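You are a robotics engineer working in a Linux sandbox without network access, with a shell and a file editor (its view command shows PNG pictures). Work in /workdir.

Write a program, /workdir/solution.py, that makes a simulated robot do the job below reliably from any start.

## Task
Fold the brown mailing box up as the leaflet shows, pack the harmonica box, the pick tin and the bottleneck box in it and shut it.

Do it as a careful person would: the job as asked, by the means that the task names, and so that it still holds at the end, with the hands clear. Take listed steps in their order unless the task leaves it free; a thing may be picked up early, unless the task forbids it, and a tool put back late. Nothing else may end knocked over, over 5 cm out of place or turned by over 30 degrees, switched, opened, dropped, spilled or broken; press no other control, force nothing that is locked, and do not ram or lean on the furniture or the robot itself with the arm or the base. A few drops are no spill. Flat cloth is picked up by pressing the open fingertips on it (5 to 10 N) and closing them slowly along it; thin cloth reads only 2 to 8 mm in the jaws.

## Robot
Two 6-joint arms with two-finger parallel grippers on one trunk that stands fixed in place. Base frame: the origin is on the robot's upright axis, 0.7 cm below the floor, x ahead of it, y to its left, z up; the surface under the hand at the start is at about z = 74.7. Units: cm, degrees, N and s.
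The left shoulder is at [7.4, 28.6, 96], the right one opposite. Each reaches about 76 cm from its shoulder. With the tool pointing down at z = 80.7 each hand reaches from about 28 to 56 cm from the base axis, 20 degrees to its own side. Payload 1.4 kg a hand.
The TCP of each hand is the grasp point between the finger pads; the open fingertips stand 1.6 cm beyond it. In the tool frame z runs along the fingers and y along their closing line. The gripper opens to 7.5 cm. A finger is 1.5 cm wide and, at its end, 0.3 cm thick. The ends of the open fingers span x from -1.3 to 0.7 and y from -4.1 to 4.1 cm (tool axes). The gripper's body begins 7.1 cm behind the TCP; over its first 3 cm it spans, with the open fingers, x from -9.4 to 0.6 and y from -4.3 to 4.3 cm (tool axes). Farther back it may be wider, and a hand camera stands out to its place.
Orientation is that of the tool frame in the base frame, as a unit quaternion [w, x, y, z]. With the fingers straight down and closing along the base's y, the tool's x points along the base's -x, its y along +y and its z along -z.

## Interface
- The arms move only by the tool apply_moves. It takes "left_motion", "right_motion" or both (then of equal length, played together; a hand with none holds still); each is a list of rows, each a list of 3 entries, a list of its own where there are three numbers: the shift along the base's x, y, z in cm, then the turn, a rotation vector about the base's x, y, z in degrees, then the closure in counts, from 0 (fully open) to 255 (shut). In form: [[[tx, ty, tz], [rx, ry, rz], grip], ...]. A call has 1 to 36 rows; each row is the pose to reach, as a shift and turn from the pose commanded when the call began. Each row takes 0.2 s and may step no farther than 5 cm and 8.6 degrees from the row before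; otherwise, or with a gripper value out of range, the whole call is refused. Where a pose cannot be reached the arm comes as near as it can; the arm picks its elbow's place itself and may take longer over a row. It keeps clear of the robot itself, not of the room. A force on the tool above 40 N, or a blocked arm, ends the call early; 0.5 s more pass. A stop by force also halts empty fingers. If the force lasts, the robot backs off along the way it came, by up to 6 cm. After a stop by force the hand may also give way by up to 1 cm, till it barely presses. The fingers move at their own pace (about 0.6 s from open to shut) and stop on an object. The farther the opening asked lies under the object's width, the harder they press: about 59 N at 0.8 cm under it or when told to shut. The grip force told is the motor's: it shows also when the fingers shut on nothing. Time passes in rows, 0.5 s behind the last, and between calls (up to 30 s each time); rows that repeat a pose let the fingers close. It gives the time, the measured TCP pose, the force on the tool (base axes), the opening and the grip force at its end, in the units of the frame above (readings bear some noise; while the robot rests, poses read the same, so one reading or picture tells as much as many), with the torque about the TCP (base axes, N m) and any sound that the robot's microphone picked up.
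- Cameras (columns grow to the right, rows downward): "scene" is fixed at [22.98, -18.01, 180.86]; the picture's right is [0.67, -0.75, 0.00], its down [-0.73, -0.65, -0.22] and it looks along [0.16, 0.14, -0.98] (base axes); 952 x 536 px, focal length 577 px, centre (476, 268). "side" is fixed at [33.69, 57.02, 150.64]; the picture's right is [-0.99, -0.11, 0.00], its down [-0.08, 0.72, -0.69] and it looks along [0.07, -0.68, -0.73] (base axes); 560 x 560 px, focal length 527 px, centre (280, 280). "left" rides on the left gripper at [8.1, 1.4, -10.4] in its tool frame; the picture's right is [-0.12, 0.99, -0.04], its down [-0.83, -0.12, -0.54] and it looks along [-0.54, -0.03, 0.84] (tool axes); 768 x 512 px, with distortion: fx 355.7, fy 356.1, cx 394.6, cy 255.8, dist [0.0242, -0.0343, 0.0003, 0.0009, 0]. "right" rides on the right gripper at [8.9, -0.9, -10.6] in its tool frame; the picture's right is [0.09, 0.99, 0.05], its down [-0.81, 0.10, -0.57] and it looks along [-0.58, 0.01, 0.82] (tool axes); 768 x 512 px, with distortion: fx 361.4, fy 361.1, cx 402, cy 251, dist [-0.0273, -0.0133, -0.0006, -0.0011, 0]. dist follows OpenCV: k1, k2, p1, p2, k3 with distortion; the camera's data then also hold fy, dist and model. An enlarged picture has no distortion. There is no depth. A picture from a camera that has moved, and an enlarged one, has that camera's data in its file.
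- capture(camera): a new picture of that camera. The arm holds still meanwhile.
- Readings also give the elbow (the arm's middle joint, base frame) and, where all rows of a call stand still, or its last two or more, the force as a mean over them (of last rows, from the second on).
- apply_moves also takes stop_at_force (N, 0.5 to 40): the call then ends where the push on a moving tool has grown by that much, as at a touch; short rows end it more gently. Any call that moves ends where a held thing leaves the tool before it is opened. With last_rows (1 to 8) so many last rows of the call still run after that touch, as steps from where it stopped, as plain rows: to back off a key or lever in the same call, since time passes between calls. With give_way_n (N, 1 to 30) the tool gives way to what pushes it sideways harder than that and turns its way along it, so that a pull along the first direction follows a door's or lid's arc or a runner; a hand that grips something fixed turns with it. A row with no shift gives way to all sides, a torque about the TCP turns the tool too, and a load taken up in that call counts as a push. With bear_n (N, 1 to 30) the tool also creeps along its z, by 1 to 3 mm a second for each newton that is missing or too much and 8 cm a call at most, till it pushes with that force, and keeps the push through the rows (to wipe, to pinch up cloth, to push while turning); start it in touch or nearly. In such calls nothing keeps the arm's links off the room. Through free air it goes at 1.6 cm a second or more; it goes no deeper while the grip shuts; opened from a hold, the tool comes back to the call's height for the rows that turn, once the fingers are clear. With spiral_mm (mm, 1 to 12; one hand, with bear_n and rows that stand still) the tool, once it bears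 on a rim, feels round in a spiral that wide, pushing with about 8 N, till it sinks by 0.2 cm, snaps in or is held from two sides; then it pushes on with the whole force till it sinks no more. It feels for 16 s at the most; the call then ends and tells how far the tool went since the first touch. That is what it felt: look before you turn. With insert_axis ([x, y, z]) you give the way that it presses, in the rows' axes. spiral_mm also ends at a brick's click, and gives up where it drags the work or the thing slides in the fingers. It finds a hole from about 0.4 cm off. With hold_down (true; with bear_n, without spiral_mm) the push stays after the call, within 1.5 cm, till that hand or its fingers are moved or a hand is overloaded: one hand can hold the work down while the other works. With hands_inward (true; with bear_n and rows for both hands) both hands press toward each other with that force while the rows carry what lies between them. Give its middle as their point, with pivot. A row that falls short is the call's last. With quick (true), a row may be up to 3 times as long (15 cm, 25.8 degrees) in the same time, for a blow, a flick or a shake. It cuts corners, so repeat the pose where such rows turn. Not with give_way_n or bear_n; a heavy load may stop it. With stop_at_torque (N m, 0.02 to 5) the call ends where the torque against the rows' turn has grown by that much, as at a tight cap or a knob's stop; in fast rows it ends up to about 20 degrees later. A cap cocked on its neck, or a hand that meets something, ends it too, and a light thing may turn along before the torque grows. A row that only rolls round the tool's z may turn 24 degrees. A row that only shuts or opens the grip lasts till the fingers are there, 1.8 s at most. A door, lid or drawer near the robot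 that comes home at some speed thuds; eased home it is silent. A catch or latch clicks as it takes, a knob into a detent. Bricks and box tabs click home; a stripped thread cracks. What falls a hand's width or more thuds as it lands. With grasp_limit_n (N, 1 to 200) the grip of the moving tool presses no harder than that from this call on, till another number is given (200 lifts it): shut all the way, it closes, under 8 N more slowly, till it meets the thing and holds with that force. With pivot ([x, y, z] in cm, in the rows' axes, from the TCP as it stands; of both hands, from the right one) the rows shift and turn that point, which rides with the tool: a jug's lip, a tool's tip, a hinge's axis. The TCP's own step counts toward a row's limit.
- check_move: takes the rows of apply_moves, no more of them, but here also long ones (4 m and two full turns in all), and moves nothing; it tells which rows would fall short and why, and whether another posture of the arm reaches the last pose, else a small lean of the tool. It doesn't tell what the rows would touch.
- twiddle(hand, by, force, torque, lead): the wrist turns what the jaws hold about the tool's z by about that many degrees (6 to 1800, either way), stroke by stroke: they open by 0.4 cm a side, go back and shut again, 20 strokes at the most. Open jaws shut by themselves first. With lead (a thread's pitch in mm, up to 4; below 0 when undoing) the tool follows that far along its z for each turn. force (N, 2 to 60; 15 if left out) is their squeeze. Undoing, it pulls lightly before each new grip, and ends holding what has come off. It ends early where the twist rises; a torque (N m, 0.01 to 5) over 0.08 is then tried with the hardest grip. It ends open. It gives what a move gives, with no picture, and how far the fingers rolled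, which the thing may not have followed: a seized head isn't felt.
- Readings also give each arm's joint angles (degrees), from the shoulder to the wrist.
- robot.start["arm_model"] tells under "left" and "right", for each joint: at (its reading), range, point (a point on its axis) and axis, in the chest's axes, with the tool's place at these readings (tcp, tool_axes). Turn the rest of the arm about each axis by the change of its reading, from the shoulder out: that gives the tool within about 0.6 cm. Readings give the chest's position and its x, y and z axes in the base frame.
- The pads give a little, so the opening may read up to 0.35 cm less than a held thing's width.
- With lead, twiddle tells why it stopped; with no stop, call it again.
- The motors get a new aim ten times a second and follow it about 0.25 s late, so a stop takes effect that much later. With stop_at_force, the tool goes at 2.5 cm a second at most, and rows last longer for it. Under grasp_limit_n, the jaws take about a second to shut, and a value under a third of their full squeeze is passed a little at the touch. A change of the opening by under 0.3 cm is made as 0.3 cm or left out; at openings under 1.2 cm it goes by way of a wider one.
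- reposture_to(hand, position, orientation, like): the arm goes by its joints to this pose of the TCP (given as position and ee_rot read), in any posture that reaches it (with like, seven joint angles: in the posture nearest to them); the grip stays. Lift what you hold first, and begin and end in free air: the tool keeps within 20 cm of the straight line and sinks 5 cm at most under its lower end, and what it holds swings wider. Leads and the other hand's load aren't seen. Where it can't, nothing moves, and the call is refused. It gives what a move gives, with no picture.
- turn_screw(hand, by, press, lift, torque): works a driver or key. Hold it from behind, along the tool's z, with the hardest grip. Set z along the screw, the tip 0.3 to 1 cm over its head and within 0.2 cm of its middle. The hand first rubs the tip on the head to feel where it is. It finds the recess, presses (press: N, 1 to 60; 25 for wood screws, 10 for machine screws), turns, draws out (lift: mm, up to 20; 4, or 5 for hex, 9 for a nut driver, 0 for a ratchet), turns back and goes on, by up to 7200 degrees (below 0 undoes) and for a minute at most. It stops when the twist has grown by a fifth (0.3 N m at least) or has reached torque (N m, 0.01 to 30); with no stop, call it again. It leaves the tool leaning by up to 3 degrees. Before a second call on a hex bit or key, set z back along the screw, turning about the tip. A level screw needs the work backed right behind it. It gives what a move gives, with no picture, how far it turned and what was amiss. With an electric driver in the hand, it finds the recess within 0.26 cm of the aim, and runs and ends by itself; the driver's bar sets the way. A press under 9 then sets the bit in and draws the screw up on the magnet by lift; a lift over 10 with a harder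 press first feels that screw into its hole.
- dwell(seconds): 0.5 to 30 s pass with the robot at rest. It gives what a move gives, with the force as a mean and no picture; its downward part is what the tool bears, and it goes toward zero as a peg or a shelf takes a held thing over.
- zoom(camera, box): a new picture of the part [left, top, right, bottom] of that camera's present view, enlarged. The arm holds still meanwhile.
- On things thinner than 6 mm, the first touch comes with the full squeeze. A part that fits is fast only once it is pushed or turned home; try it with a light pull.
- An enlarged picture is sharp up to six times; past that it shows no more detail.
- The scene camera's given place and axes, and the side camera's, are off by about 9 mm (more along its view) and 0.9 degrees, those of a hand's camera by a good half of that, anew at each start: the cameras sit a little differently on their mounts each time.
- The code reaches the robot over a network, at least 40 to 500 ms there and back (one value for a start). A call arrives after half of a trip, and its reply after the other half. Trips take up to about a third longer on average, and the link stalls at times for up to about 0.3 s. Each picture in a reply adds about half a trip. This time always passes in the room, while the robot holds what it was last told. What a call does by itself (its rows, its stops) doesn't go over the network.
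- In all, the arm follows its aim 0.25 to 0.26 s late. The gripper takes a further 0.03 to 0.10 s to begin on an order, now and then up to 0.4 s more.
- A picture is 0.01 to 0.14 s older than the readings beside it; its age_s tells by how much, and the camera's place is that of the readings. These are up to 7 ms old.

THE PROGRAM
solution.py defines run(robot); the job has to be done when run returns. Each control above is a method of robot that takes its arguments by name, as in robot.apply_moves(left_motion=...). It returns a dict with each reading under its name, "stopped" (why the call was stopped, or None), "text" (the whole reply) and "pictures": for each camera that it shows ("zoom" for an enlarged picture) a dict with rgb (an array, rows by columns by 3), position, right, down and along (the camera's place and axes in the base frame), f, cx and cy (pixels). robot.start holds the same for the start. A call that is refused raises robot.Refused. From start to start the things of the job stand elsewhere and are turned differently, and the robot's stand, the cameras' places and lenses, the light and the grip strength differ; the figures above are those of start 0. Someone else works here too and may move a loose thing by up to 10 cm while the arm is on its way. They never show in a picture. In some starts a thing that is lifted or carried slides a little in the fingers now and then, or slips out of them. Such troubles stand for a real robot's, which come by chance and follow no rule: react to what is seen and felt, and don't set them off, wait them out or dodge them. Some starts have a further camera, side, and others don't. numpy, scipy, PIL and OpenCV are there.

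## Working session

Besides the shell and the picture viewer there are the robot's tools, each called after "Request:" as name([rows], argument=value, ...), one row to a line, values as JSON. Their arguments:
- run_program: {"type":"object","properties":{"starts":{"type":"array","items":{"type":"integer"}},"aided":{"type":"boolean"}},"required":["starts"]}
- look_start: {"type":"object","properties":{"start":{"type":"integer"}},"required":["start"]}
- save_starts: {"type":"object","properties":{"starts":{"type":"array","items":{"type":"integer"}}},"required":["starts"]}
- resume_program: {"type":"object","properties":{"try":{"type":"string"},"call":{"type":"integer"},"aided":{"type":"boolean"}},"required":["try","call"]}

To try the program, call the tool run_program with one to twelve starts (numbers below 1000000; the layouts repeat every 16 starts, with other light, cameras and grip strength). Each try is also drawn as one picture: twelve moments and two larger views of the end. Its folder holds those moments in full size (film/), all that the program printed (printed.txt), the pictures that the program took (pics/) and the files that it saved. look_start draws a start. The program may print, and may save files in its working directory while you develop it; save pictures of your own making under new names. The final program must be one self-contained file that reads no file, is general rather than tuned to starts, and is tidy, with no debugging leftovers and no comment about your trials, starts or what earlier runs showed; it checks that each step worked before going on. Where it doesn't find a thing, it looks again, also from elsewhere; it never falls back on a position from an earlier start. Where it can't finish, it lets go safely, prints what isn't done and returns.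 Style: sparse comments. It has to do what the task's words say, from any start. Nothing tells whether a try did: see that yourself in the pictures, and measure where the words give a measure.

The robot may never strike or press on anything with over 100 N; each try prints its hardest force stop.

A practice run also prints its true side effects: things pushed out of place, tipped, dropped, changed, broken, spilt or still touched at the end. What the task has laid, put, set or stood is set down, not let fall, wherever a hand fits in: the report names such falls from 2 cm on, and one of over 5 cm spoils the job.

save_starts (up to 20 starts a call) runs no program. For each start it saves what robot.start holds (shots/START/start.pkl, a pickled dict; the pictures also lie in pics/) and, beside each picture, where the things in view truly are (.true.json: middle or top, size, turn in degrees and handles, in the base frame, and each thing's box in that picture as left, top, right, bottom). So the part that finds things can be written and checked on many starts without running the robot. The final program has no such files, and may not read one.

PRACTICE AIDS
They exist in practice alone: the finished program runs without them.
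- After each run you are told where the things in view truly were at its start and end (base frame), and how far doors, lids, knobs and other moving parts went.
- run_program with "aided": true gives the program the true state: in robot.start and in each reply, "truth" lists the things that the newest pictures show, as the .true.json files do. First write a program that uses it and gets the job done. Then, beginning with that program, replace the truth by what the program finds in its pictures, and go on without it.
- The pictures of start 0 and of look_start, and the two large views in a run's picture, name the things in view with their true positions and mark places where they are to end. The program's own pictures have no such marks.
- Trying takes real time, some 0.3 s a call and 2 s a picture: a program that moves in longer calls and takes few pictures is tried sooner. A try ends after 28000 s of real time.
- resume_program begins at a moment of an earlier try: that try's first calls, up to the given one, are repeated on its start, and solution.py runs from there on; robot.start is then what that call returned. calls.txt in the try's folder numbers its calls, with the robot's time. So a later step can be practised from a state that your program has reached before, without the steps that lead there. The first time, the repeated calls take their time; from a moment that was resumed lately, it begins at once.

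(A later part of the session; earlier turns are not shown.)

```bash
cd /workdir && cat src/job.py
```

```text
# ---------------------------------------------------------------- folding

WALL, LID = PANELS['front'].reach, PANELS['lid'].reach
PRESS = 26
BROKEN, RAISED, TIPPED = 7, 38, 48


def kept(angle):
    """The angle that a crease springs back to."""
    return 0.59 * angle


def flap_of(name, tilt, best=0):
    """A flap's length and the ways to set a hand across its crease."""
    span = 6 if 'side' in name else 4
    return PANELS[name].reach, grips(steps(-span, span, 2), np.linspace(-tilt, tilt, 5), lambda x, t: abs(x - best) / (20 if best else 50) + abs(t) / tilt / 3)


def ear_grips(crease):
    up = np.sign(crease[2, 0])
    return grips([0.85 * up], up * np.arange(-135, -44, 15), lambda x, t: abs(abs(t) - 90) / 150)


def closing(angle, length=LID):
    """A finger behind the lid when that stands at this angle from the table. Past upright the other one backs the box."""
    back = min(angle - np.interp(angle, [20, 60], [0, 10]), 90)
    tilt, opening = np.interp(angle, [20, 100], [-45, -35]), np.interp(angle, [100, 120], [0, 7.4])
    bite = np.interp(angle, [50, 100, 125], [2, 5.5, 8.6]) if angle < 125 else length + np.interp(angle, [150, 157], [5, 5.8]) / cosd(angle)
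    along = max(angle, 104 + tilt)
    out, up = WALL * heading(back) + length * heading(angle) - bite * heading(along) + 0.2 * heading(angle - 90)
    return Stage(spot(out, up, tilt) @ shifted(y=opening / 2), opening, {'back': back, 'lid': angle - back})


def tucking(angle, flap):
    """Fingertips on the lid's flap, seen from the front crease."""
    out, up = V(-18.3, WALL + HALF_CARD) + LID * heading(180 - angle) + 2.8 * heading(187 - angle - flap)
    return spot(out, up, -30)


FRONT_PANELS = lineage('inner') + ['front ear+', 'front ear-']
ROLLED = {**dict.fromkeys(lineage('front ear+') + lineage('front ear-'), 89), 'front': 90, 'top': 80, 'inner': 100}
SPRUNG = [dict(front=56, top=top, inner=inner) for top, inner in ((5, 5), (52, 8), (48, 65))]
SHUT = dict(back=89, lid=92, flap=86)
MIDDLE_GRIPS = grips((-1.5, 0, 1.5), range(-40, 41, 10), lambda x, t: abs(x) / 20 + abs(t) / 100)
FRONT_GRIP = spot(-0.33, 1.8)
WALL_GRIP = spot(-0.33, 3.4)
WALL_STOP = spot(0.2, 3.8, -40) @ shifted(y=-1.2)


class Work:
    """A hand set for a stroke."""

    def __init__(self, rig, stroke, arm, grip):
        self.rig, self.stroke, self.arm, self.grip = rig, stroke, arm, grip
        self.helper = self.held = None

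    @property
    def base(self):
        return self.rig.box.T @ self.stroke.base

    def at(self, T):
        return self.base @ T @ self.grip

    @property
    def before(self):
        return self.at(self.stroke.stages[0].T) @ shifted(z=-self.stroke.back_off)

    @property
    def now(self):
        return inv(self.base) @ self.arm.pose @ inv(self.grip)

    @property
    def height(self):
        return -self.now[2, 3]

    def on(self, box):
        """Where a hand that holds the box is when the box lies so."""
        return box.frames()['floor'] @ self.held

    def push(self, out, up, lever=(0, 0, 0)):
        R = self.base[:3, :3]
        return force(R @ V(0, out, -up), R @ lever)

    def arrive(self):
        self.rig.travel(self.arm, self.before, self.stroke.stages[0].opening)

    def follow(self, path, **options):
        if not self.rig.move(self.arm, path, **options):
            raise Mishap('the %s hand was stopped' % self.arm.name)

    def move(self, path, **options):
        self.follow([(None if w[0] is None else self.at(w[0]), *w[1:]) for w in path], **options)

    def go(self, T=None, opening=None, push=None, **options):
        self.move([(T, opening, push)], **options)

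    def leave(self, opening):
        self.go(None, opening, NO_PUSH)
        self.rig.go(self.arm, self.arm.aim @ shifted(z=-self.stroke.back_off), step=2)


class Folder(Finder):
    misses = 0

    @property
    def holder(self):
        return self.left.holding or self.right.holding

    def begin(self, *strokes):
        """Slides the box to where one of these strokes can be made, if need be, and sets a hand for it."""
        option = self.choose(strokes, self.box)
        for _ in range(3):
            goal = option.score < FAIR and self.walls() and self.place_for(strokes, option.score)
            if not goal:
                break
            self.carry(goal)
            option = self.choose(strokes, self.box)
        return self.set_hands(option)

    def set_hands(self, option):
        """Brings a hand before its stroke, and the other to the box if the stroke needs that."""
        _, _, stroke, arm, grip, hold = option
        if arm is None:
            raise Trouble('no hand reaches')
        work, planned = Work(self, stroke, arm, grip), self.box.T
        work.arrive()
        if isinstance(stroke.helper, Stroke):
            work.helper = Work(self, stroke.helper, self.other(arm), hold)
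            work.helper.arrive()
            self.look([work.helper.arm.name])
        elif not stroke.helper:
            self.park(self.other(arm))
        if not self.look([arm.name]):
            self.review(arm)
        if norm(between(planned, self.box.T) / [4, 4, 4, 1, 1, 1]) > 2:
            raise Mishap('the box has moved')
        if hold is not None and not work.helper:
            self.steady(self.other(arm), hold)
        self.home_in(arm, work.before)
        return work

    def break_crease(self, name):
        """One fingertip pins the blank while the other catches the flap's edge, and the hand rolls over the first."""
        def rolled(angle, width):
            return spot(reach - width, 0.3, angle) @ shifted(y=width / 2 - angle / 120)
        reach, ways = flap_of(name, 15, (0, 3, -3)[self.misses % 3])
        astride = Stage(spot(reach / 2 - 0.4, HALF_CARD, -3 - self.misses % 4), reach + 2.2, press=PRESS)
        work = self.begin(Stroke(self.box.crease(name), [astride, Stage(rolled(32, 6), 6, {name: 38}, press=PRESS)],
                                 ways, [name], 1.6))
        self.expect({name: 14})
        work.move([(astride.T,), (None, None, work.push(0, -PRESS))], step=1)
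        work.go(shifted(y=0.2) @ astride.T, reach - 1, rest=1, grasp_limit_n=14)
        width = work.arm.opening
        here = shifted(*(work.now - rolled(0, width))[:2, 3])
        work.move([(here @ rolled(a, width), None, work.push(0, -PRESS, -lean(a)[:3, 1] * width / 2)) for a in steps(0, 34, 6)], rest=3)
        work.leave(FULL_OPENING)
        self.review(work.arm)
        self.misses = self.misses + 1 if self.box[name] < BROKEN else 0

    def stand_up(self, name, angle):
        """Shuts the jaws on a slightly raised flap, which stands it up, and leans it on to `angle`."""
        reach, ways = flap_of(name, 30)
        edge = reach * cosd(self.box[name])
        down = spot(edge + 0.7, 0, -3) @ shifted(y=-3.5)
        work = self.begin(Stroke(self.box.crease(name), [Stage(down, 7, press=8), Stage(on_flap(angle, 2.5), 0.3, {name: angle})],
                                 ways, [name], 3.5))
        self.expect({name: kept(angle) - 6})
        work.move([(down, None, work.push(0, -4)), (spot(edge / 2 - 0.8, 0, -3), edge, work.push(0, -7))], step=1, grasp_limit_n=55)
        path = [(spot(np.interp(w, [0, 2.8, 5], [0.5, 2.4, 1.7]), np.interp(w, [0, 3], [1.6, 0])), w * (w > 1.2)) for w in steps(edge, 0, 0.45)]
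        work.move(path)
        work.go(spot(0, 2.0), 0, work.push(0, -2), rest=4)
        radius = work.height
        path = [(on_flap(a, radius),) for a in steps(90, angle, 7)]
        work.move(path, rest=3)
        work.move(path[::-1])
        edge = reach * cosd(kept(angle))
        work.go(spot(edge / 2, radius), edge + 2.5)
        work.leave(edge + 2.5)
        self.review(work.arm, 1.5)

    def overbend(self, name, angle):
        """One fingertip pins the blank while the other shuts and draws a raised flap far past upright."""
        def bending(a):
            tilt = min((a - start) * 0.8, 34, (187 - a) * 0.8)
            width = (pin * cosd(tilt) + reach * cosd(a - tilt) + HALF_CARD if a < 90 + tilt
                     else (pin * sind(a) + HALF_CARD * (1 + cosd(a))) / sind(a - tilt))
            return Stage(spot(-pin, HALF_CARD, tilt) @ shifted(y=width / 2), width, {name: a}, press=24)

        def pressing(stage):
            return stage.T, stage.opening, work.push(-3, -stage.press, -stage.T[:3, 1] * stage.opening / 2)
        reach, ways = flap_of(name, 20)
        start = self.box[name]
        pin = min(7.2 - reach * cosd(start), reach + 0.9, 3.6 if name == 'top' else 6)
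        down = Stage(spot(reach * cosd(start) + 0.9, HALF_CARD) @ shifted(y=-3.75), FULL_OPENING)
        work = self.begin(Stroke(self.box.crease(name), [down] + [bending(a) for a in steps(start, angle, 40)], ways, [name], 6))
        self.expect({name: kept(angle) - 3})
        work.move([(shifted(z=-0.5) @ down.T,), (spot(3.75 - pin, 0.6),)], step=1.5)
        path = [pressing(bending(a)) for a in steps(start, angle, 8)]
        work.move(path, step=1, rest=5, grasp_limit_n=30)
        self.hold()
        work.move(path[:len(path) // 4:-1], step=1)
        work.go(shifted(y=0.7) @ bending(start + 20).T, FULL_OPENING, NO_PUSH)
        work.leave(FULL_OPENING)
        self.review(work.arm)

    def walls(self):
        return [name for name in ('side+', 'side-', 'front') if self.box[name] > (80 if name == 'front' else RAISED)]

    def wall_holds(self, floors, bends=None):
        """The strokes that take a wall and go with the floor through these places, which bend creases by `bends`."""
        box, strokes = self.box, []
        for name in self.walls():
            edge, grip = WALL * cosd(box[name]), FRONT_GRIP if name == 'front' else on_flap(88, 1.8)
            stages = [Stage(spot(edge / 2 + grip[1, 3], 1.6), abs(edge) + 3)]
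            stages += [Stage(grip, 1 if bends else 4, bend, floor) for floor, bend in zip(floors, bends or itertools.repeat({}))]
            ways = grips((-6.9, -5, -2.6, 0, 2.6, 5, 6.9), range(-54, 55, 9), lambda x, t: abs(t) / 200)
            strokes += [Stroke(box.crease(name), stages, ways, FRONT_PANELS if name == 'front' else [name], 5.5)]
        return strokes

    def take(self, work):
        """The hand takes a wall by its faces and keeps it."""
        work.go(work.stroke.stages[0].T, step=1.5)
        work.go(work.stroke.stages[1].T, 0, grasp_limit_n=55, rest=4)
        work.held = work.stroke.base @ shifted(z=1.8 - work.height) @ work.stroke.stages[1].T @ work.grip
        work.arm.holding = work
        return work

    def release(self, work):
        work.arm.holding = None
        work.leave(4.5)
        self.review(work.arm, 1.5)

    def rock(self, work, name, first, last):
        """Tips the held box over a crease, which the table then bends."""
        work.follow([(self.box.T @ PANELS[name].bent(-tip) @ work.held, None, force(-min(tip / 4, 4) * EZ))
                     for tip in steps(first, last, 5)], rest=2)

    def carry(self, goal):
        """Slides the box to where `goal` has it, or as far as one hold allows. A tipped box is set upright meanwhile."""
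        holder, part, tip = self.holder, 1, self.box['tip']
        for part in () if holder else (1, 0.7, 0.45, 0.25):
            option = self.choose(self.wall_holds([inv(self.box.T) @ self.box.toward(goal, u * part).T for u in (0, 0.5, 1)]), self.box)
            if option.score > FAIR:
                break
        work = holder or self.take(self.set_hands(option))
        self.park(self.other(work.arm))
        if tip > 5:
            self.lay_lid(0)
        work.held = inv(self.box.T) @ work.arm.aim if holder else work.held
        self.move(work.arm, [(work.on(self.box.toward(goal, u * part)),) for u in (0.25, 0.5, 0.75, 1)], step=1.5, turn=3)
        self.belief.x[[0, 1, 3]] += between(self.box.T, work.arm.aim @ inv(work.held))[[3, 4, 2]]
        if not holder:
            return self.release(work)
        self.review(work.arm, 1.5)
        if tip > 5:
            self.lay_lid(TIPPED)

    def fold_ear(self, name, angle):
        start, side = self.box[name], PANELS[name].parent
        base = self.box.but({side: 88}).crease(name)
        around = Stage(shifted(z=3.6 * cosd(self.box[side])) @ on_flap(start, 4.3), 4)
        stages = [Stage(on_flap(a, 4.3), 0.3, {name: a, side: 88}) for a in np.linspace(start, angle, 6)]
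        work = self.begin(Stroke(base, [around] + stages, ear_grips(base), [name], 4, NAMES))
        self.expect({name: kept(angle)})
        work.go(around.T, step=1.5)
        work.go(None, 0, grasp_limit_n=20)
        work.move([(on_flap(a, 4.3),) for a in steps(start, angle, 7)], rest=5)
        self.hold()
        work.move([(on_flap(a, 4.3),) for a in steps(angle, kept(angle), 7)])
        work.leave(3)
        self.review(work.arm, 0.3)

    def tipping(self, name):
        tips = (0, 20, 38, 55)
        return self.wall_holds([PANELS[name].bent(-tip) for tip in tips], [{name: tip} for tip in tips])

    def lift_front(self):
        work = self.take(self.begin(*self.tipping('front')))
        self.expect({'front': 25})
        self.rock(work, 'front', 0, 55)
        self.hold()
        self.rock(work, 'front', 55, 0)
        self.release(work)

    def roll_front(self):
        """The back of a finger lifts the front wall and folds the inner wall over the ears; the jaws press it home."""
        def lifting(front):
            slope = front + fold
            tilt, bite = min(slope / 2 - 55, 0), np.interp(slope, [50, 90], [2.0, 1.5])
            out, up = WALL * heading(front) + 5.53 * heading(slope) - bite * heading(max(slope, 104 + tilt))
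            return Stage(spot(out + 0.2, up, tilt), 0, {'front': front})

        def rolling(slope):
            out, up = V(-0.3, WALL + 0.1) + np.interp(slope, [125, 180], [3.9, 1.3]) * heading(slope)
            opening = np.interp(slope, [95, 145], [0.6, 3.5])
            T = spot(out, up, np.interp(slope, [90, 150], [-10, 0])) @ shifted(y=opening / 2)
            return Stage(T, opening, dict(front=90, top=slope - 90))
        fold = self.box['top'] + self.box['inner']
        fold *= fold > 20
        rise = [lifting(a) for a in steps(self.box['front'], 90, 12)]
        start = rise[0]._replace(T=shifted(0, 1.4, -0.8 * (fold > 0)) @ rise[0].T)
        shut = Stage(spot(-0.33, 1), 1, ROLLED, press=22)
        work = self.begin(Stroke(self.box.crease('front'), [start] + rise[1::2] + [rolling(a) for a in steps(100, 180, 25)] + [shut],
                                 MIDDLE_GRIPS, lineage('inner'), 4, ['floor']))
        self.expect(ROLLED, *SPRUNG)
        work.go(start.T)
        work.move([(s.T, 0, work.push(*2 * heading(s.angles['front'] + fold + 90))) for s in rise], step=1.2)
        for slope in steps(min(105 + fold, 165), 180, 12):
            way = heading(np.interp(slope, [90, 150, 180], [200, 270, 276]))
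            work.go(*rolling(slope)[:2], work.push(*np.interp(slope, [130, 180], [5, 16]) * way), step=1.2)
        work.go(spot(-0.7, WALL), None, work.push(-3, -12), step=0.4, rest=2)
        self.seat_tabs(work)
        if not self.clicks:
            self.seat_tabs(work)
        work.leave(2.5)
        self.review(work.arm, 0.5)

    def seat_tabs(self, work):
        """Wedges the inner wall down, squeezes the double wall, and bears on it with an easing grip till the tabs click."""
        for _ in range(5):
            outer = np.interp(work.height, [4.3, 5], [0.3, 1])
            if work.height > 1.8:
                work.go(spot(outer - 1.4, work.height - 0.1), 2.8, work.push(-1, -4))
                work.go(spot(outer / 2 - 1.4, max(work.height - 1.6, 1.5)), outer + 2.8, work.push(0, -7), step=0.8)
        work.go(spot(-0.33, 1.4), 0, work.push(0, -2), step=0.4, rest=6, grasp_limit_n=55)
        if 0.55 < work.arm.opening < 1.15:
            work.go(spot(-0.33, work.height), 0, work.push(0, -28), rest=3)
            for squeeze in (24, 20, 17, 14):
                if not self.clicks and work.height > 0.7:
                    work.go(rest=4, grasp_limit_n=squeeze)
            work.go(None, 0, NO_PUSH)
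        work.move([(None, 2), (spot(-0.33, 2.5),)])

    def press_home(self, out, newtons, outcome):
        """Shut fingers bear down on the front wall, or on the lid behind it."""
        top = Stage(spot(out, WALL + 0.3), 0, outcome, press=newtons)
        work = self.begin(Stroke(self.box.crease('front'), [top], MIDDLE_GRIPS, NAMES))
        self.expect(outcome)
        work.move([(shifted(z=-1) @ top.T,), (top.T, None, work.push(0, -5)), (None, None, work.push(0, -newtons))], step=1, rest=5)
        work.leave(0)
        self.review(work.arm, 0.5)

    def take_for_lid(self):
        """The hand on the front's side takes the box, which leaves the lid to the other."""
        strokes = self.tipping('back')
        for stroke in strokes:
            stroke.costs = stroke.costs + (stroke.poses[:, -1] @ V(0, 0, -15, 1))[:, 1] / 30
            stroke.only = self.left if cosd(self.box['yaw']) < 0 else self.right
        return self.take(self.begin(*strokes))

    def lift_back(self):
        holder = self.holder or self.take_for_lid()
        self.expect({'back': 20})
        self.rock(holder, 'back', 0, 55)
        self.hold()
        self.rock(holder, 'back', 55, 0)
        self.review(holder.arm)

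    def push_lid(self, angles, length, helper=None):
        """Sets a finger behind the lid, ready to push it through these angles from the table."""
        pushes = [closing(angle, length) for angle in angles]
        out, up = WALL * (heading(self.box['back']) - heading(pushes[0].angles['back']))
        pushes[0] = Stage(spot(out + 1.5, up - 0.8) @ pushes[0].T, pushes[0].opening)
        return self.begin(Stroke(self.box.crease('back'), pushes, MIDDLE_GRIPS, ['lid', 'flap'], 3, helper))

    def raise_back(self):
        start, length = self.box['back'] + self.box['lid'], LID + PANELS['flap'].reach
        work = self.push_lid(steps(start, 98, 18), length)
        self.expect({'back': 38, 'lid': 0})
        work.move([(work.stroke.stages[0].T,)] + [(closing(a, length).T,) for a in steps(start, 98, 5)], step=2)
        self.hold()
        work.move([(closing(a, length).T,) for a in steps(98, 28, 5)], step=2)
        work.leave(0)
        self.review(work.arm)

    def lay_lid(self, tip):
        """Tips the held box back so that the lid lies on the table, or with `tip` 0 sets it upright again."""
        holder, was = self.holder or self.take_for_lid(), self.box['tip']
        self.park(self.other(holder.arm))
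        self.expect({'tip': tip, 'back': tip, 'lid': 0} if tip else {'back': 30, 'lid': 0})
        if not tip:
            self.belief.expect('tip', 0, 0.01)
        self.rock(holder, 'back', was, tip)
        self.review(holder.arm)

    def shut(self):
        """The wings go in by themselves; the flap, whose spring holds the lid, is tucked in by the second hand."""
        start, flap = self.box['back'] + self.box['lid'], self.box['flap']
        angles = [*np.linspace(start, 115, 5), 148, 156, 158, 169]
        poses = [WALL_GRIP] * 5 + [WALL_STOP, shifted(z=-2) @ tucking(156, flap), tucking(158, flap), tucking(169, 99)]
        holds = [Stage(T, 2.6 * (angle < 150), closing(angle).angles) for T, angle in zip(poses, angles)]
        ways = grips((-3, -1.5, 0, 1.5, 3), range(-40, 41, 10), lambda x, t: abs(x) / 20 + abs(t) / 100)
        work = self.push_lid(angles, LID, Stroke(self.box.crease('front'), holds, ways, FRONT_PANELS + ['flap', 'lid']))
        helper = work.helper
        self.expect(SHUT, dict(back=85, lid=75, flap=80), dict(back=55, lid=45))
        helper.move([(WALL_GRIP,), (None, 0, HOLD / 3)], step=1.5, rest=3, grasp_limit_n=30)
        work.move([(work.stroke.stages[0].T,)] + [closing(a)[:2] for a in steps(start, 115, 4)], step=2)
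        helper.move([(None, 0, NO_PUSH), (shifted(y=-0.7) @ WALL_GRIP, 2.4), (WALL_STOP,)])
        work.move([closing(a)[:2] for a in steps(115, 150, 4)])
        helper.move([(WALL_STOP @ shifted(z=-2.5),), (spot(6, 6.5, -30), 0)], step=1.5)
        work.move([closing(a)[:2] for a in steps(150, 157, 4)])
        self.home_in(work.arm, work.at(closing(157).T))
        helper.move([(spot(4, 13, -30),), (poses[-3],)])
        self.home_in(helper.arm, helper.at(poses[-3]))
        helper.move([(tucking(162, flap),)], step=0.7)
        helper.move([(tucking(160, a), 0, helper.push(-4 * (a - flap) / (102 - flap), -1)) for a in steps(flap + 10, 102, 8)], step=0.7)
        helper.go(tucking(170, 100), step=0.7)
        work.go(closing(173).T)
        helper.go(spot(3, 7.5, -30), 0, NO_PUSH)
        work.go(closing(180).T, None, work.push(0, -14), rest=4)
        self.hold()
        work.leave(None)
        self.review(work.arm, 1.5)
```

```bash
cd /workdir && cat src/pack.py
```

```text
# ---------------------------------------------------------------- packing

SLOTS = {'harmonica box': (0, 4.2, 180), 'pick tin': (-3.9, -2.4, 30), 'bottleneck box': (3.1, -2.7, 30)}
GENTLE = 9
FLIP, HERE, ABOVE = turned(EX, 180), np.eye(4), shifted(z=-7.5)


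def item_grips(item):
    if item.round:
        ways = list(itertools.product([0], range(0, 360, 15), (0, 15, 30, 40, 46, 51), [0]))
    else:
        ways = list(itertools.product(V(-0.2, 0, 0.2) * item.size[0], (0, 180), range(-20, 51, 10), (-12, 0, 12)))
    return (np.array([shifted(x, 0, -1.4 - abs(tilt) / 150) @ turned(EZ, yaw) @ lean(aside) @ turned(-EY, tilt) @ shifted(z=1)
                      for x, yaw, tilt, aside in ways]),
            np.array([abs(x) / 12 + abs(tilt) / 200 + abs(aside) / 70 for x, _, tilt, aside in ways]))


def drawing_grips(tilts, rolls, way):
    ways = list(itertools.product(range(0, 360, 10), tilts, rolls))
    poses = np.array([turned(EZ, yaw) @ turned(-EY, tilt) @ turned(EZ, roll) for yaw, tilt, roll in ways])
    return poses, np.array([tilt / 150 for _, tilt, _ in ways]) + poses[:, :3, 2] @ way / 4


def slot(item, arrangement):
    """The poses on the box's floor that a thing may have when the three are turned and mirrored so."""
    (x, y, step), (turn, mirror) = SLOTS[item.name], arrangement
    return [turned(EZ, turn) @ lying(mirror * x, y, 2 * HALF_CARD, yaw) for yaw in range(0, 360, step)]


class Packer(Folder):
    arrangements = list(itertools.product((0, 90, 180, 270), (1, -1)))

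    def in_box(self, item):
        return inv(self.box.T) @ item.T

    def unpacked(self):
        return [item for item in self.items if item.name not in self.contents]

    def plans(self, item, box):
        """The ways to take a thing while the box lies so, each with a stroke that sets it down in that same grip."""
        def stroke(T, opening, back_off, which):
            stages = [Stage(ABOVE, opening), Stage(HERE, opening)]
            return Stroke(T @ FLIP, stages, (ways[which], costs[which]), [item.name, 'board', 'floor'], back_off)
        (ways, costs), width = item_grips(item), item.size[1]
        for arm, (play, extra) in itertools.product(self.arms, ((3.2, 0), (1.8, 0.3))):
            take = stroke(inv(box.T) @ item.T, min(width + play, FULL_OPENING), 3, ...)
            take_scores = self.scores(arm, take, box)
            good = take_scores >= FAIR
            for T in [T for each in self.arrangements for T in slot(item, each)] if good.any() else []:
                put = stroke(T, width + 1.2, 0, good)
                scores = np.minimum(self.scores(arm, put, box), take_scores[good])
                i = np.argmax(scores - put.costs - (scores < FAIR))
                if scores[i] >= FAIR:
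                    yield Option(scores[i], put.costs[i] + extra, take, arm, put.grips[i], None), put

    def place_for_packing(self):
        """Where the box should lie so that most of the things can be put in, or None if no place will do."""
        places, best, most = self.places(), None, 0
        for rank, box in enumerate(places[:30:3] + places[30::20][:60]):
            count = sum(any(self.plans(item, box)) for item in self.unpacked())
            if count > most:
                best, most = box, count
            if best and most + rank / 20 >= len(self.unpacked()):
                break
        return best

    def approach(self, item, option):
        """Brings the hand over a thing and looks whether it still lies there."""
        work, was = Work(self, option.stroke, option.arm, option.grip), item.T
        work.arrive()
        self.park(self.other(work.arm))
        if not self.spot(item, item.place, [work.arm.name, 'scene']):
            self.find(item)
            raise Mishap('the %s has moved' % item.name)
        turn = 0 if item.round else wrap(between(was, item.T)[2], 180)
        if norm((item.T - was)[:3, 3]) > 2 or abs(turn) > 12:
            raise Mishap('the %s has moved' % item.name)
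        item.lay(pose(item.place, rot(EZ, turn) @ was[:3, :3]))
        work.stroke.base = self.in_box(item) @ FLIP
        close = shifted(z=-3.5) @ work.stroke.stages[1].T
        work.go(close)
        self.home_in(work.arm, work.at(close))
        return work

    def pack(self, item, option, put):
        work = self.approach(item, option)
        work.go(HERE, step=1)
        work.go(None, 0, grasp_limit_n=GENTLE, rest=5)
        try:
            work.go(ABOVE, step=1.5)
            self.deliver(item, Work(self, put, work.arm, work.grip))
        except Mishap:
            self.deliver(item, work)
            raise
        self.arrangements = [each for each in self.arrangements if norm((slot(item, each)[0] - put.base)[:3, 3]) < 0.7]
        self.review(work.arm, 0.3)
        self.find(item, work.arm)
        if np.abs(moved(self.in_box(item), item.corners)[:, :2]).max() < 7.9:
            self.contents[item.name] = self.in_box(item)

    def deliver(self, item, work):
        """Sets a thing down at the end of a stroke, if the hand still has it."""
        arm, load, item.prism = work.arm, moved(inv(work.grip) @ FLIP, item.corners), None
        if arm.opening > 1.5:
            self.travel(arm, work.at(ABOVE), 0, (load, np.zeros(len(load))))
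            with contextlib.suppress(Mishap):
                self.review(arm, 0.2)
        if arm.opening > 1.5:
            work.go(ABOVE)
            self.home_in(arm, work.at(ABOVE))
            work.move([(shifted(z=-1),), (HERE, None, work.push(0, -3))], step=1, rest=2)
            self.go(arm, None, arm.opening + 1.3, NO_PUSH, rest=2)
            self.go(arm, work.at(ABOVE), step=1.5)
            item.lay(work.base @ FLIP)

    def drawing(self, item, arm):
        """Fingertips on its top draw a thing along its length. One that lies across is hooked at its nearer end and turned."""
        (length, width, height), inside = item.size, PANELS['floor'].beside(self.in_box(item)[:3, 3]) < 0
        way = unit(((self.box.at(0, 0, 0) if inside else V(6, 30 * arm.side, 0)) - item.place) * [1, 1, 0]) @ (item.T @ FLIP)[:3, :3]
        near_end = np.copysign(0.3 * length * (not item.round), way[0])
        if inside or item.round or abs(way[1]) < 0.7:
            start, press, ways = V(near_end / 2, 0, -height), 5, drawing_grips((0, 25, 45, 57), (-100, 0, 100), way)
            shift = 2 * way if inside else 4 * (way if item.round else np.sign(near_end) * EX)
        else:
            start, press = V(near_end, -np.copysign(width / 2, way[1]), 0.7 - height) - 2.5 * way, 0
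            ways, shift = drawing_grips((45, 51, 57), (-100, 100), way), 6 * way
        stages = [Stage(pose(start + offset), 0, press=press) for offset in (-6 * EZ, 0 * EZ, shift)]
        stroke = Stroke(self.in_box(item) @ FLIP, stages, ways, [item.name, 'board'], 3)
        stroke.only = arm
        return stroke

    def draw(self, items):
        """Shifts a thing that can't be taken where it lies: from the box's wall, or toward the robot."""
        options = [(self.choose([self.drawing(item, arm) for arm in self.arms], self.box), item) for item in items]
        option, item = max(options, key=lambda pair: pair[0].score - pair[1].place[0] / 100)
        if option.arm is None:
            raise Trouble('no hand reaches the %s' % item.name)
        work = self.approach(item, option)
        _, start, end = work.stroke.stages
        work.move([(start.T,), (None, None, work.push(0, -start.press)), (end.T,)], step=0.7, rest=2)
        work.go(shifted(z=-8) @ end.T, None, NO_PUSH)
        item.lay(work.base @ end.T @ inv(start.T) @ FLIP)
        self.find(item, work.arm)

    def pack_next(self):
        for item in self.items:
            if item.name in self.contents:
                item.lay(self.box.T @ self.contents[item.name])
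            elif not item.prism:
                self.find(item)
        for item in self.unpacked():
            plans = list(self.plans(item, self.box))
            if plans:
                return self.pack(item, *max(plans, key=lambda plan: plan[0].score - plan[0].cost))
        place = self.place_for_packing()
        if place:
            self.carry(place)
        else:
            self.draw(self.unpacked())


# ---------------------------------------------------------------- the job

class Job(Packer):
    def until(self, done, act, tries=3):
        for _ in range(tries):
            if done():
                break
            try:
                act()
            except Mishap:
                self.recover()
        return done()

    def bend(self, name, wanted, least, act, tries=3):
        """Works on a crease till it stays at the wanted angle, or at the least that will do."""
        if not self.until(lambda: self.box[name] >= wanted, act, tries) and self.box[name] < least:
            raise Trouble('the %s stays at %d degrees' % (name, self.box[name]))

    def let_go(self, arm):
        """Sets down the box if the hand holds it, and takes the hand off whatever it may touch."""
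        work, arm.holding = arm.holding, None
        if work:
            self.park(self.other(arm))
            with contextlib.suppress(Mishap):
                self.rock(work, 'back', self.box['tip'], 0)
            self.belief.loosen(['back'], abs(self.box['tip']) / 3)
            self.belief.expect('tip', 0, 0.01)
        self.go(arm, None, None, NO_PUSH)
        if work or arm.opening > arm.wanted_opening + 0.12:
            self.go(arm, None, min(arm.opening + 2.5, FULL_OPENING), rest=2)
        if arm.tip[2] < self.box['z'] + 10:
            self.go(arm, arm.aim @ shifted(z=-6), step=1.5)

    def clear_hands(self):
        for arm in sorted(self.arms, key=lambda arm: bool(arm.holding)):
            self.let_go(arm)
        for arm in self.arms:
            self.park(arm)

    def recover(self):
        self.clear_hands()
        self.belief.loosen(PLACE, 2)
        self.belief.loosen(NAMES[1:], 3)
        for again, cameras in enumerate(self.vantages([self.box.at(0, 0, 8)])):
            if self.look(cameras, self.outcomes, 30 if again else 14):
                self.outcomes = UNCHANGED
                return
        raise Trouble('the box is not to be seen')

    def raise_flap(self, name, lean_to, bend_to, wanted, least):
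        def act():
            if PANELS[name].parent == 'lid' and self.box['tip'] < 35:
                self.lay_lid(TIPPED)
            elif self.box[name] < BROKEN:
                self.break_crease(name)
            elif self.box[name] < RAISED:
                self.stand_up(name, lean_to)
            else:
                self.overbend(name, bend_to)
        self.bend(name, wanted, least, act, 10)

    def handier_first(self, kind):
        return sorted((kind + '+', kind + '-'), key=lambda name: abs((self.box.T @ self.box.crease(name))[0, 3] - 41))

    def fold_sides(self):
        for name in self.handier_first('side'):
            self.raise_flap(name, 125, 152, 74, 68)

    def fold_ears(self):
        for side in '+-':
            self.bend('front ear' + side, 70, 65, lambda: self.fold_ear('front ear' + side, 132))
        for side in '+-':
            self.bend('back ear' + side, 84, 76, lambda: self.fold_ear('back ear' + side, 152))

    def fold_front(self):
        def act():
            if self.box['front'] > 82:
                self.press_home(-0.45, 30, ROLLED)
            else:
                self.roll_front()
        self.bend('front', 15, 10, self.lift_front)
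        if not self.until(lambda: self.clicks, act, 5):
            raise Trouble('the tabs have not clicked')

    def fold_back(self):
        self.bend('back', 12, 9, self.lift_back)
        self.bend('back', 30, 20, self.raise_back)

    def fold_wings(self):
        self.raise_flap('flap', 108, 108, 48, 42)
        for name in self.handier_first('wing'):
            self.raise_flap(name, 125, 160, 84, 80)
        self.until(lambda: not self.holder, self.set_down)

    def set_down(self):
        self.lay_lid(0)
        place = self.place_for_packing()
        if place and norm(place.T - self.box.T) > 1:
            self.carry(place)
        self.release(self.holder)

    def pack_all(self):
        for arm in self.arms:
            self.park(arm)
        for item in self.items:
            self.find(item)
        if not self.until(lambda: not self.unpacked(), self.pack_next, 24):
            raise Trouble('the %s is not in the box' % self.unpacked()[0].name)
        self.items = []

    def shut_lid(self):
        def act():
            if self.box['back'] + self.box['lid'] > 169:
                self.press_home(-4, 16, SHUT)
            else:
                self.shut()
        if not self.until(lambda: self.box['back'] + self.box['lid'] > 177, act, 5):
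            raise Trouble('the lid stays open')


def run(robot):
    job = Job(robot)
    todo = [('find the blank', job.survey), ('fold up the sides', job.fold_sides), ('fold in the ears', job.fold_ears),
            ('roll the front wall', job.fold_front), ('fold up the back wall', job.fold_back),
            ('fold the wings and the flap', job.fold_wings), ('pack the three things', job.pack_all), ('shut the lid', job.shut_lid)]
    try:
        while todo:
            todo[0][1]()
            todo.pop(0)
    except (Trouble, robot.Refused, ValueError, IndexError, np.linalg.LinAlgError, cv2.error) as trouble:
        print('Not done: %s (%s).' % (', '.join(name for name, _ in todo), trouble))
    job.clear_hands()
```

```bash
cd /workdir && cat src/belief.py src/find.py
```

```text
class Fit:
    """Fits the box and the camera's shift to a view's edges; they are `mean` + `basis` @ x, with x of spread 1."""

    def __init__(self, view, mean, basis):
        rng = np.random.default_rng(0)
        self.x = np.zeros(basis.shape[1])
        for width, starts in ((1.0, 12), (0.5, 6), (0.2, 3), (0.05, 1), (0.0, 1)):
            self.put(view, mean + basis @ self.x)
            lines = EdgeLines(view, self.box, basis, width)
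            blurs = [lines.spread * b for b in (0.7, 0.5, 0.35, 0.35, 0.25, 0.18, 0.12, 0.08, 0.05, 0.05)]
            runs = [settle(lines, rng.normal(size=len(self.x)) * width * 0.8 * (j > 1), -self.x,
                           blurs[(0, 5, 2)[min(j, 2)]:]) for j in range(starts)]
            step, self.H, like, self.score = max(runs, key=lambda r: r[3])
            self.x = self.x + step
        self.put(view, mean + basis @ self.x)
        cut = lines.weight * (EDGE_CREASE[lines.k] == 0)
        self.support = float(cut @ like / (cut.sum() + 1e-6))
        self.good = self.support > 0.35 and cut @ like > 15

    def put(self, view, values):
        self.box = Box(zip(KEYS, values))
        view.place(values[len(KEYS):])


class Belief:
    """A Kalman estimate of the box, of both arms' errors and of where the cameras truly sit."""

    def __init__(self):
        mount, stand = np.r_[[0.4] * 3, [0.4] * 3], np.r_[[1.0] * 3, [0.9] * 3]
        parts = {'box': (0, np.full(len(KEYS), 0.1)), 'left arm': (ARM_ERROR, ARM_DOUBT), 'right arm': (ARM_ERROR, ARM_DOUBT),
                 'left': (0, mount), 'right': (0, mount), 'scene': (0, stand), 'side': (0, stand)}
        ends = np.cumsum([len(doubt) for _, doubt in parts.values()])
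        self.part = {name: slice(end - len(parts[name][1]), end) for name, end in zip(parts, ends)}
        self.x = np.concatenate([mean + 0 * doubt for mean, doubt in parts.values()])
        self.C = np.diag(np.concatenate([doubt for _, doubt in parts.values()]) ** 2)

    @property
    def box(self):
        return Box(zip(KEYS, self.x))

    def expect(self, key, value, doubt):
        i = KEYS.index(key)
        self.C[i, :] = self.C[:, i] = 0
        self.x[i], self.C[i, i] = value, doubt ** 2

    def loosen(self, keys, doubt):
        for i in map(KEYS.index, keys):
            self.C[i, i] += doubt ** 2

    def measure(self, A, values, noise):
        gain = self.C @ A.T @ np.linalg.inv(A @ self.C @ A.T + noise ** 2 * np.eye(len(A)))
        self.x += gain @ (values - A @ self.x)
        self.C -= gain @ A @ self.C

    def prior(self, view):
        """Mean and basis of the box and the view's shift, and how the whole estimate follows them."""
        M = np.vstack([np.eye(len(self.x))[self.part['box']], view.terms])
        cov = M @ self.C @ M.T
        cov[-6:, -6:] += view.scatter
        basis = np.linalg.cholesky(cov + 1e-8 * np.eye(len(cov)))
        return M @ self.x, basis, np.linalg.solve(basis, M @ self.C).T

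    def absorb(self, view):
        mean, basis, follow = self.prior(view)
        fit = Fit(view, mean, basis)
        if fit.good:
            self.x += follow @ fit.x
            self.C -= follow @ (np.eye(len(mean)) - np.linalg.inv(fit.H)) @ follow.T
        view.place((mean + basis @ fit.x * fit.good)[len(KEYS):])
        return fit

    def weigh(self, views, guesses):
        """Takes in views under the guess that explains them best. A guess is its odds and {key: (value, doubt)}.

        Tells the largest share of the box's edges that one of the views bears out.
        """
        outcomes = []
        for odds, guess in guesses:
            belief = copy.deepcopy(self)
            for key, (value, doubt) in guess.items():
                belief.expect(key, value, doubt)
            fits = [belief.absorb(view) for view in views]
            outcomes.append((odds + sum(fit.score for fit in fits), belief, fits))
        _, best, fits = max(outcomes, key=lambda outcome: outcome[0])
        support = max(fit.support * fit.good for fit in fits)
        if support > SEEN:
            self.x[:], self.C = best.x, best.C
        return support


# ---------------------------------------------------------------- finding things

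def level_grid(xs, ys, cell):
    return np.stack(np.meshgrid(np.arange(*xs, cell), np.arange(*ys, cell), 0, indexing='ij'), -1)[:, :, 0]


CELL = 0.4
GRID, PATCH = level_grid((0, 96), (-70, 70), CELL), level_grid((-10, 10), (-10, 10), 0.1)


def from_above(view, grid):
    """The view's tones at the grid's points, and which of them it shows."""
    uv = view.project(grid)
    return view.sample(view.tones, uv), view.shows(uv)


def edge_field(tones):
    """Squared gradients as complex numbers, so that an edge's two senses agree."""
    down, across = np.gradient(tones, axis=(0, 1))
    return ((down + 1j * across) ** 2).sum(-1)


def morphed(image, how, cells):
    return cv2.morphologyEx(np.float32(image), how, cv2.getStructuringElement(cv2.MORPH_ELLIPSE, (2 * cells + 1,) * 2))


def blobs(mask, least):
    """A mask's connected parts, the largest first."""
    _, labels, stats, _ = cv2.connectedComponentsWithStats(np.uint8(mask))
    areas = stats[:, cv2.CC_STAT_AREA]
    return [labels == i for i in np.argsort(-areas) if i and areas[i] >= least]


def like_wood(tones, shows):
    """Where the picture is bright and warm, as the table and the card are."""
    return shows & (tones[..., 0] > np.percentile(tones[shows, 0], 70) - 0.7) & (tones[..., 1] + tones[..., 2] > 0.3)


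def border(points, count):
    """Evenly spaced points round the convex hull of these, and the outward directions there."""
    hull = cv2.convexHull(np.float32(points[:, :2]))[:, 0]
    hull = np.vstack([hull, hull[:1]])
    ends = np.r_[0, np.cumsum(norm(np.diff(hull, axis=0), axis=1))]
    at = np.linspace(0, ends[-1], 2 * count + 1)[1::2]
    side = np.searchsorted(ends, at) - 1
    along = unit(hull[side + 1] - hull[side])
    return hull[side] + (at - ends[side])[:, None] * along, along[:, ::-1] * [1, -1]


def search(view, z, shapes, within):
    """For each shape, given as border points and directions: how well the edges match it at best, and after which shift."""
    tones, shows = from_above(view, GRID + z * EZ)
    edges = edge_field(tones)
    edges *= shows * morphed(like_wood(tones, shows), cv2.MORPH_DILATE, 2) / (cv2.dilate(np.abs(edges), np.ones((5, 5))) + 0.025 ** 2)
    waves = np.stack(np.meshgrid(*map(np.fft.fftfreq, shows.shape), indexing='ij'), -1)
    edges = fft2(edges) * (np.exp(-40 * dot(waves, waves)) - np.exp(-300 * dot(waves, waves)))
    shifts = waves.reshape(-1, 2) * shows.shape * CELL
    for P, along in shapes:
        here, on = (view.on_level(view.project(Q), z) for Q in (P, P + 0.1 * along))
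        template, way = np.zeros(shows.shape, complex), (on - here) @ [10j, -10, 0]
        np.add.at(template, tuple((np.rint((here - GRID[0, 0]) / CELL).astype(int)[:, :2] % shows.shape).T), way ** 2 / (abs(way) + 0.01))
        match = ifft2(edges * fft2(template).conj()).real.ravel() * (norm(shifts, axis=1) < within)
        yield match.max(), shifts[match.argmax()]


class Item:
    """A thing told by its colour. `T` is at the middle of its foot, with x along it."""

    def __init__(self, name, size, colour):
        self.name, self.size, self.colour, self.round = name, V(*size), np.float32([0, *colour]), size[0] == size[1]
        ring = heading(np.arange(0, 360, 30)).T if self.round else itertools.product((-1, 1), repeat=2)
        self.corners = np.array([(x / 2, y / 2, z) for x, y in ring for z in (0, 1)]) * size
        self.coloured = np.maximum(self.corners, V(-99, -99, 0.6 * size[2] * self.round))
        self.T = self.prism = None

    @property
    def place(self):
        return self.T[:3, 3]

    def lay(self, T):
        self.T, self.prism = T, Prism(moved(T, self.corners), T[2, 3] + self.size[2])

    def match(self, view, near, grid, odds=0):
        """The best pose on the grid, after how well (1 at most) edges follow its outline and the colour falls off across them."""
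        def at(image, offsets):
            return np.array([np.roll(image, -k, (0, 1)) for k in np.rint(offsets / cell).astype(int)])
        level, cell = near[2] + 0.6 * self.size[2], norm(grid[0, 1] - grid[0, 0])
        tones, shows = from_above(view, grid * [1, 1, 0] + level * EZ)
        tones = cv2.GaussianBlur(tones, (0, 0), 0.2 / cell)
        likeness, edges = np.where(shows, tones @ self.colour, np.nan), edge_field(tones)
        edges /= np.abs(edges) + (0.09 * cell) ** 2
        best = -np.inf, None
        for yaw in [0] if self.round else np.arange(0, 180, 22.5 * cell):
            P, out = border(view.on_level(view.project(moved(lying(*near, yaw), self.coloured)), level) - near, 32)
            falls = np.tanh((at(likeness, P - 0.45 * out) - at(likeness, P + 0.45 * out)) / 0.2)
            fits = (at(edges, P) * np.complex64(out @ [1, -1j])[:, None, None] ** 2).real * (0.65 + 0.35 * falls)
            scores = cv2.GaussianBlur(np.nansum(fits, 0) / np.maximum(np.isfinite(fits).sum(0), 24), (0, 0), 0.2 / cell)
            i = np.unravel_index(np.argmax(scores + odds), scores.shape)
            best = max(best, ((scores + odds)[i], lying(*grid[i][:2], near[2], yaw)), key=lambda found: found[0])
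        return best


VANTAGES = ((0.3, 0, 12), (0.3, 60, 9), (0.7, -50, 7))
UNCHANGED = ((0, {}),)


class Finder(Planner):
    def __init__(self, robot):
        super().__init__(robot)
        self.board = Item('board', (23.6, 13.6, 0.9), (-0.8, -0.8))
        self.items = [Item('harmonica box', (11, 3.45, 2.5), (-0.3, -1)), Item('pick tin', (5.25, 5.25, 2.2), (1, -0.3)),
                      Item('bottleneck box', (7.2, 3, 3), (-0.6, 1))]
        self.table, self.clutter, self.contents, self.outcomes = None, [], {}, UNCHANGED
        for key, value, doubt in (('x', 38, 20), ('y', 10, 20), ('z', 74.2, 1.2)):
            self.belief.expect(key, value, doubt)

    @property
    def things(self):
        return {**dict(enumerate(self.clutter)), **{item.name: item.prism for item in self.items + [self.board] if item.prism}}

    def survey(self):
        """Finds the blank, learns the arms' and cameras' errors from it, and maps what else is on the table."""
        for arm in self.arms:
            self.park(arm)
        overview = self.view('scene')
        self.find_blank()
        self.map_table(overview)
        for arm in (self.right, self.left):
            for vantage, opening in enumerate((FULL_OPENING, 0, 0)):
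                self.overlook(arm, self.box.at(0, 3, 0), vantage, opening)
                if vantage < 2:
                    self.sight_fingers(arm)
                if not self.look([arm.name]):
                    self.review(arm)
            self.park(arm)
        self.look(self.fixed)
        self.map_table(overview)
        for item in sorted(self.items, key=lambda item: not item.round):
            self.find(item)
        self.find_board(overview)

    def overlook(self, arm, point, vantage, opening=None):
        """Brings a hand's camera over a point, or as near as is easy."""
        slant, roll, height = VANTAGES[vantage]
        out = unit((point - V(6, 30 * arm.side, 0)) * [1, 1, 0])
        shifts = np.array(block(range(-24, 13, 2), range(-20, 21, 4), range(0, 21, 4)))
        poses = pose(point + height * EZ + shifts, np.tile(frame(slant * out - EZ, rot(EZ, roll) @ -out), (len(shifts), 1, 1)))
        hand = hand_at(arm, poses, FULL_OPENING)
        scores = np.min([2 * arm.ease(poses), room(hand, self.box) / 3, self.clear_of_things(hand) / 3], 0)
        self.travel(arm, poses[np.argmax(np.minimum(scores, 1) - norm(shifts, axis=1) / 100)], opening)

    def vantages(self, points, arm=None):
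        """Cameras to look with: as things stand, and then after bringing a free hand over each of these points."""
        yield [*self.fixed, *([arm.name] if arm else [])]
        for vantage, point in itertools.product(range(len(VANTAGES)), points):
            arm = self.left if point[1] > 0 else self.right
            with contextlib.suppress(Mishap):
                self.park(self.other(arm))
                self.overlook(arm, point, vantage)
            yield [*self.fixed, arm.name]

    def whereabouts(self, view, box, turns, within):
        """Where a wide search of a view finds the box, as changes of x, y and yaw, the best first."""
        shapes = [box.but({'yaw': box['yaw'] + turn}).edges(view.p, True)[1:3] for turn in turns]
        scores, shifts = map(np.array, zip(*search(view, box['z'], shapes, within)))
        peaks = (scores >= np.roll(scores, 1)) & (scores >= np.roll(scores, -1))
        return [V(*shifts[i], turns[i]) for i in np.argsort(-scores) if peaks[i]]

    def look(self, cameras, outcomes=UNCHANGED, within=0):
        """Updates the estimate from new pictures, if they bear out one of the outcomes here or `within` so many cm."""
        box = self.box.but(outcomes[0][1])
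        views = [self.view(camera, *((box.at(0, 6, 2), max(60, 44 + 1.6 * within)) if camera in self.fixed else ())) for camera in cameras]
        turns, count = (range(-180, 180, 3), 6) if within > 20 else (range(-36, 37, 3), 2)
        places = [(0, {})]
        for view in views[:len(cameras) - (len(cameras) > len(self.fixed))] if within else []:
            for rank, change in enumerate(self.whereabouts(view, box, turns, within)[:count]):
                if norm(change / [1, 1, 3]) < 1.5:
                    break
                places += [(-5 - rank, {key: (box[key] + by, doubt) for key, by, doubt in zip(PLACE, change, (2, 2, 3))})]
        guesses = [(odds + more, {**{name: (angle, 6) for name, angle in angles.items()}, **place})
                   for odds, angles in outcomes for more, place in places]
        return self.belief.weigh(views, guesses) > SEEN

    def find_blank(self):
        if not any(self.look(cameras, within=30) or cameras[-1] not in self.fixed and self.look(cameras[-1:], within=30)
                   for cameras in self.vantages([V(34, y, self.box['z'] + 12) for y in (10, -10)])):
            raise Trouble('the blank is not to be seen')

    def expect(self, angles, *others):
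        """Notes what the coming stroke should do to the creases. It may fall short, or end in one of the other ways."""
        box = self.box
        self.outcomes = [(odds, {name: box[name] + share * (angle - box[name]) for name, angle in angles.items()})
                         for share, odds in ((1, 0), (0.7, -3), (0.35, -3), (0, -2))] + [(-3, other) for other in others]

    def review(self, arm, slid=0.7):
        """Looks what a stroke has done, and where the box lies now."""
        self.belief.loosen(['x', 'y'], slid)
        self.belief.loosen(['yaw'], 3 * slid)
        self.belief.loosen([key for key in KEYS[4:] if abs(self.box[key]) > 5], 1.5)
        if not self.look([*self.fixed, arm.name], self.outcomes, 14):
            raise Mishap('the box is not as expected')
        self.outcomes = UNCHANGED

    def map_table(self, view):
        box = self.box
        view.place(view.terms @ self.belief.x)
        tones, shows = from_above(view, GRID + box['z'] * EZ)
        wood = blobs(morphed(like_wood(tones, shows), cv2.MORPH_OPEN, 3), 0)[0]
        wood &= np.min(list(box.distances(GRID + box['z'] * EZ).values()), 0) > 1
        self.table = Prism(GRID[wood], box['z'], 0.6)
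        darker = (tones < np.median(tones[wood], 0) - V(0.35, 0.2, 0)).all(-1)
        self.clutter = [Prism(GRID[part], box['z'] + 12, 1) for part in blobs(morphed(shows & darker, cv2.MORPH_OPEN, 3), 500)
                        if np.mean(self.table.beside(GRID[part]) < 0) > 0.4]

    def find_board(self, view):
        middle = np.median([item.place for item in self.items], 0)
        self.board.lay(self.board.match(view, V(*middle[:2], self.box['z']), GRID, -norm((GRID - middle)[..., :2], axis=-1) / 40)[1])

    def odds(self):
        """Nought on the grid where a thing can lie, and far less elsewhere."""
        return -9.0 * np.any([GRID[..., 0] < 18] + [prism.beside(GRID) < 1 for prism in self.clutter], 0)

    def ground(self, point):
        """The point of the box's floor, the board or the table at that place."""
        box = self.box
        inside = PANELS['floor'].beside(inv(box.T) @ V(*point, 1)) < 0
        on_board = not self.board.prism or self.board.prism.beside(point) < 0
        return V(*point[:2], box['z'] + (2 * HALF_CARD if inside else self.board.size[2] * on_board))

    def spot(self, item, near, cameras):
        """Looks for a thing, most of all near that place, and tells whether it was seen."""
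        found = []
        for camera in cameras:
            view = self.view(camera, *((near, 70) if camera in self.fixed else ()))
            away = norm((GRID - near)[..., :2], axis=-1)
            place = self.ground(item.match(view, self.ground(near), GRID, self.odds() - away / 100)[1][:3, 3])
            score, T = item.match(view, place, PATCH + place)
            score -= norm(place - near) / 200
            found += [(score + 0.2 * (camera not in self.fixed), T)] if score > 0.54 else []
        if found:
            item.lay(max(found, key=lambda pair: pair[0])[1])
        return bool(found)

    def find(self, item, arm=None):
        near = next((other.place for other in [item] + self.items if other.T is not None), V(58, -10, self.box['z']))
        if not any(self.spot(item, near, cameras) for cameras in self.vantages([near, self.box.at(0, 0, 3)], arm)):
            raise Trouble('the %s is not to be seen' % item.name)
```

```bash
cd /workdir && for s in 10 3 2; do ./lg 083_start$s 150 lift_front; done
```

```text
runs/083_start10
[216] lift_front: S-=82 F=24
   !! [240] roll_front heard: click, click
[247] roll_front: S-=89 S+=89 FE-=90 FE+=90 F=90 T=81 I=98
[261] lift_back: B=20
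[265] carry 40,6,187: box 40.0 5.0 -174 tilt1 
[276] raise_back: B=38
[282] lay_lid: box 40.2 5.0 -174 tilt47 B=58
[286] lay_lid: box 40.3 4.8 -174 B=34
[290] carry 38,6,177: box 38.4 5.2 176 tilt1 
[294] lay_lid: box 38.4 5.1 176 tilt47 B=47
[306] bc FL: 
[317] bc FL: FL=20
[331] stand_up FL: FL=56
[343] bc W-: 
[355] bc W-: 
[366] bc W-: 
[377] bc W-: 
[388] bc W-: 
[399] bc W-:
[410] bc W-:
[421] bc W-: 
[432] bc W-:
[443] bc W-:
TROUBLE fold_wings Trouble('the wing- stays at 0 degrees')
runs/083_start3
[238] lift_front: S-=81 F=23
[250] carry 34,9,-190: box 34.3 9.9 170 S-=85 F=21
   !! [277] roll_front heard: click, click
[284] roll_front: S-=89 S+=89(95) FE-=90 FE+=90 F=90 T=80 I=99
[298] lift_back: S+=89(96) B=19
[310] raise_back: S+=89(95)
[316] lay_lid: box 34.1 9.3 170 tilt45 S+=89(96) B=46
[320] lay_lid: box 34.3 9.3 170 S+=89(95) B=34
[324] carry 38,15,-200: box 38.6 15.4 160 tilt1 S+=89(98)
[328] lay_lid: box 38.0 14.8 160 tilt45 S+=89(99) B=46
[339] bc FL: S+=89(98) FL=20
[352] stand_up FL: S+=89(97) FL=55
[364] bc W-: S+=89(98)
[375] bc W-: S+=89(99)
[386] bc W-: S+=89(99)
[398] bc W-: S+=89(98)
[409] bc W-: S+=89(98)
[420] bc W-: S+=89(98)
[432] bc W-: S+=89(98)
[442] bc W-: S+=89(98)
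[453] bc W-: S+=89(98)
[464] bc W-: S+=89(98)
TROUBLE fold_wings Trouble('the wing- stays at 1 degrees')
runs/083_start2
   [215] lift_front sc+si+le 0.53
[215] lift_front: S-=82(87) F=21
   !! [235] roll_front stopped in row 1 (left hand): the held thing left the tool; the commanded pose is now the measured one
   !! [241] roll_front heard: click, click
[248] roll_front: S-=89 S+=89 FE+=90 F=90 T=80 I=99
[262] lift_back: B=21
[266] carry 40,12,-172: box 40.9 12.3 -172 
[271] raise_back: 
[281] raise_back: 
[293] raise_back: 
[305] raise_back: 
TROUBLE fold_back Trouble('the back stays at 18 degrees')
```

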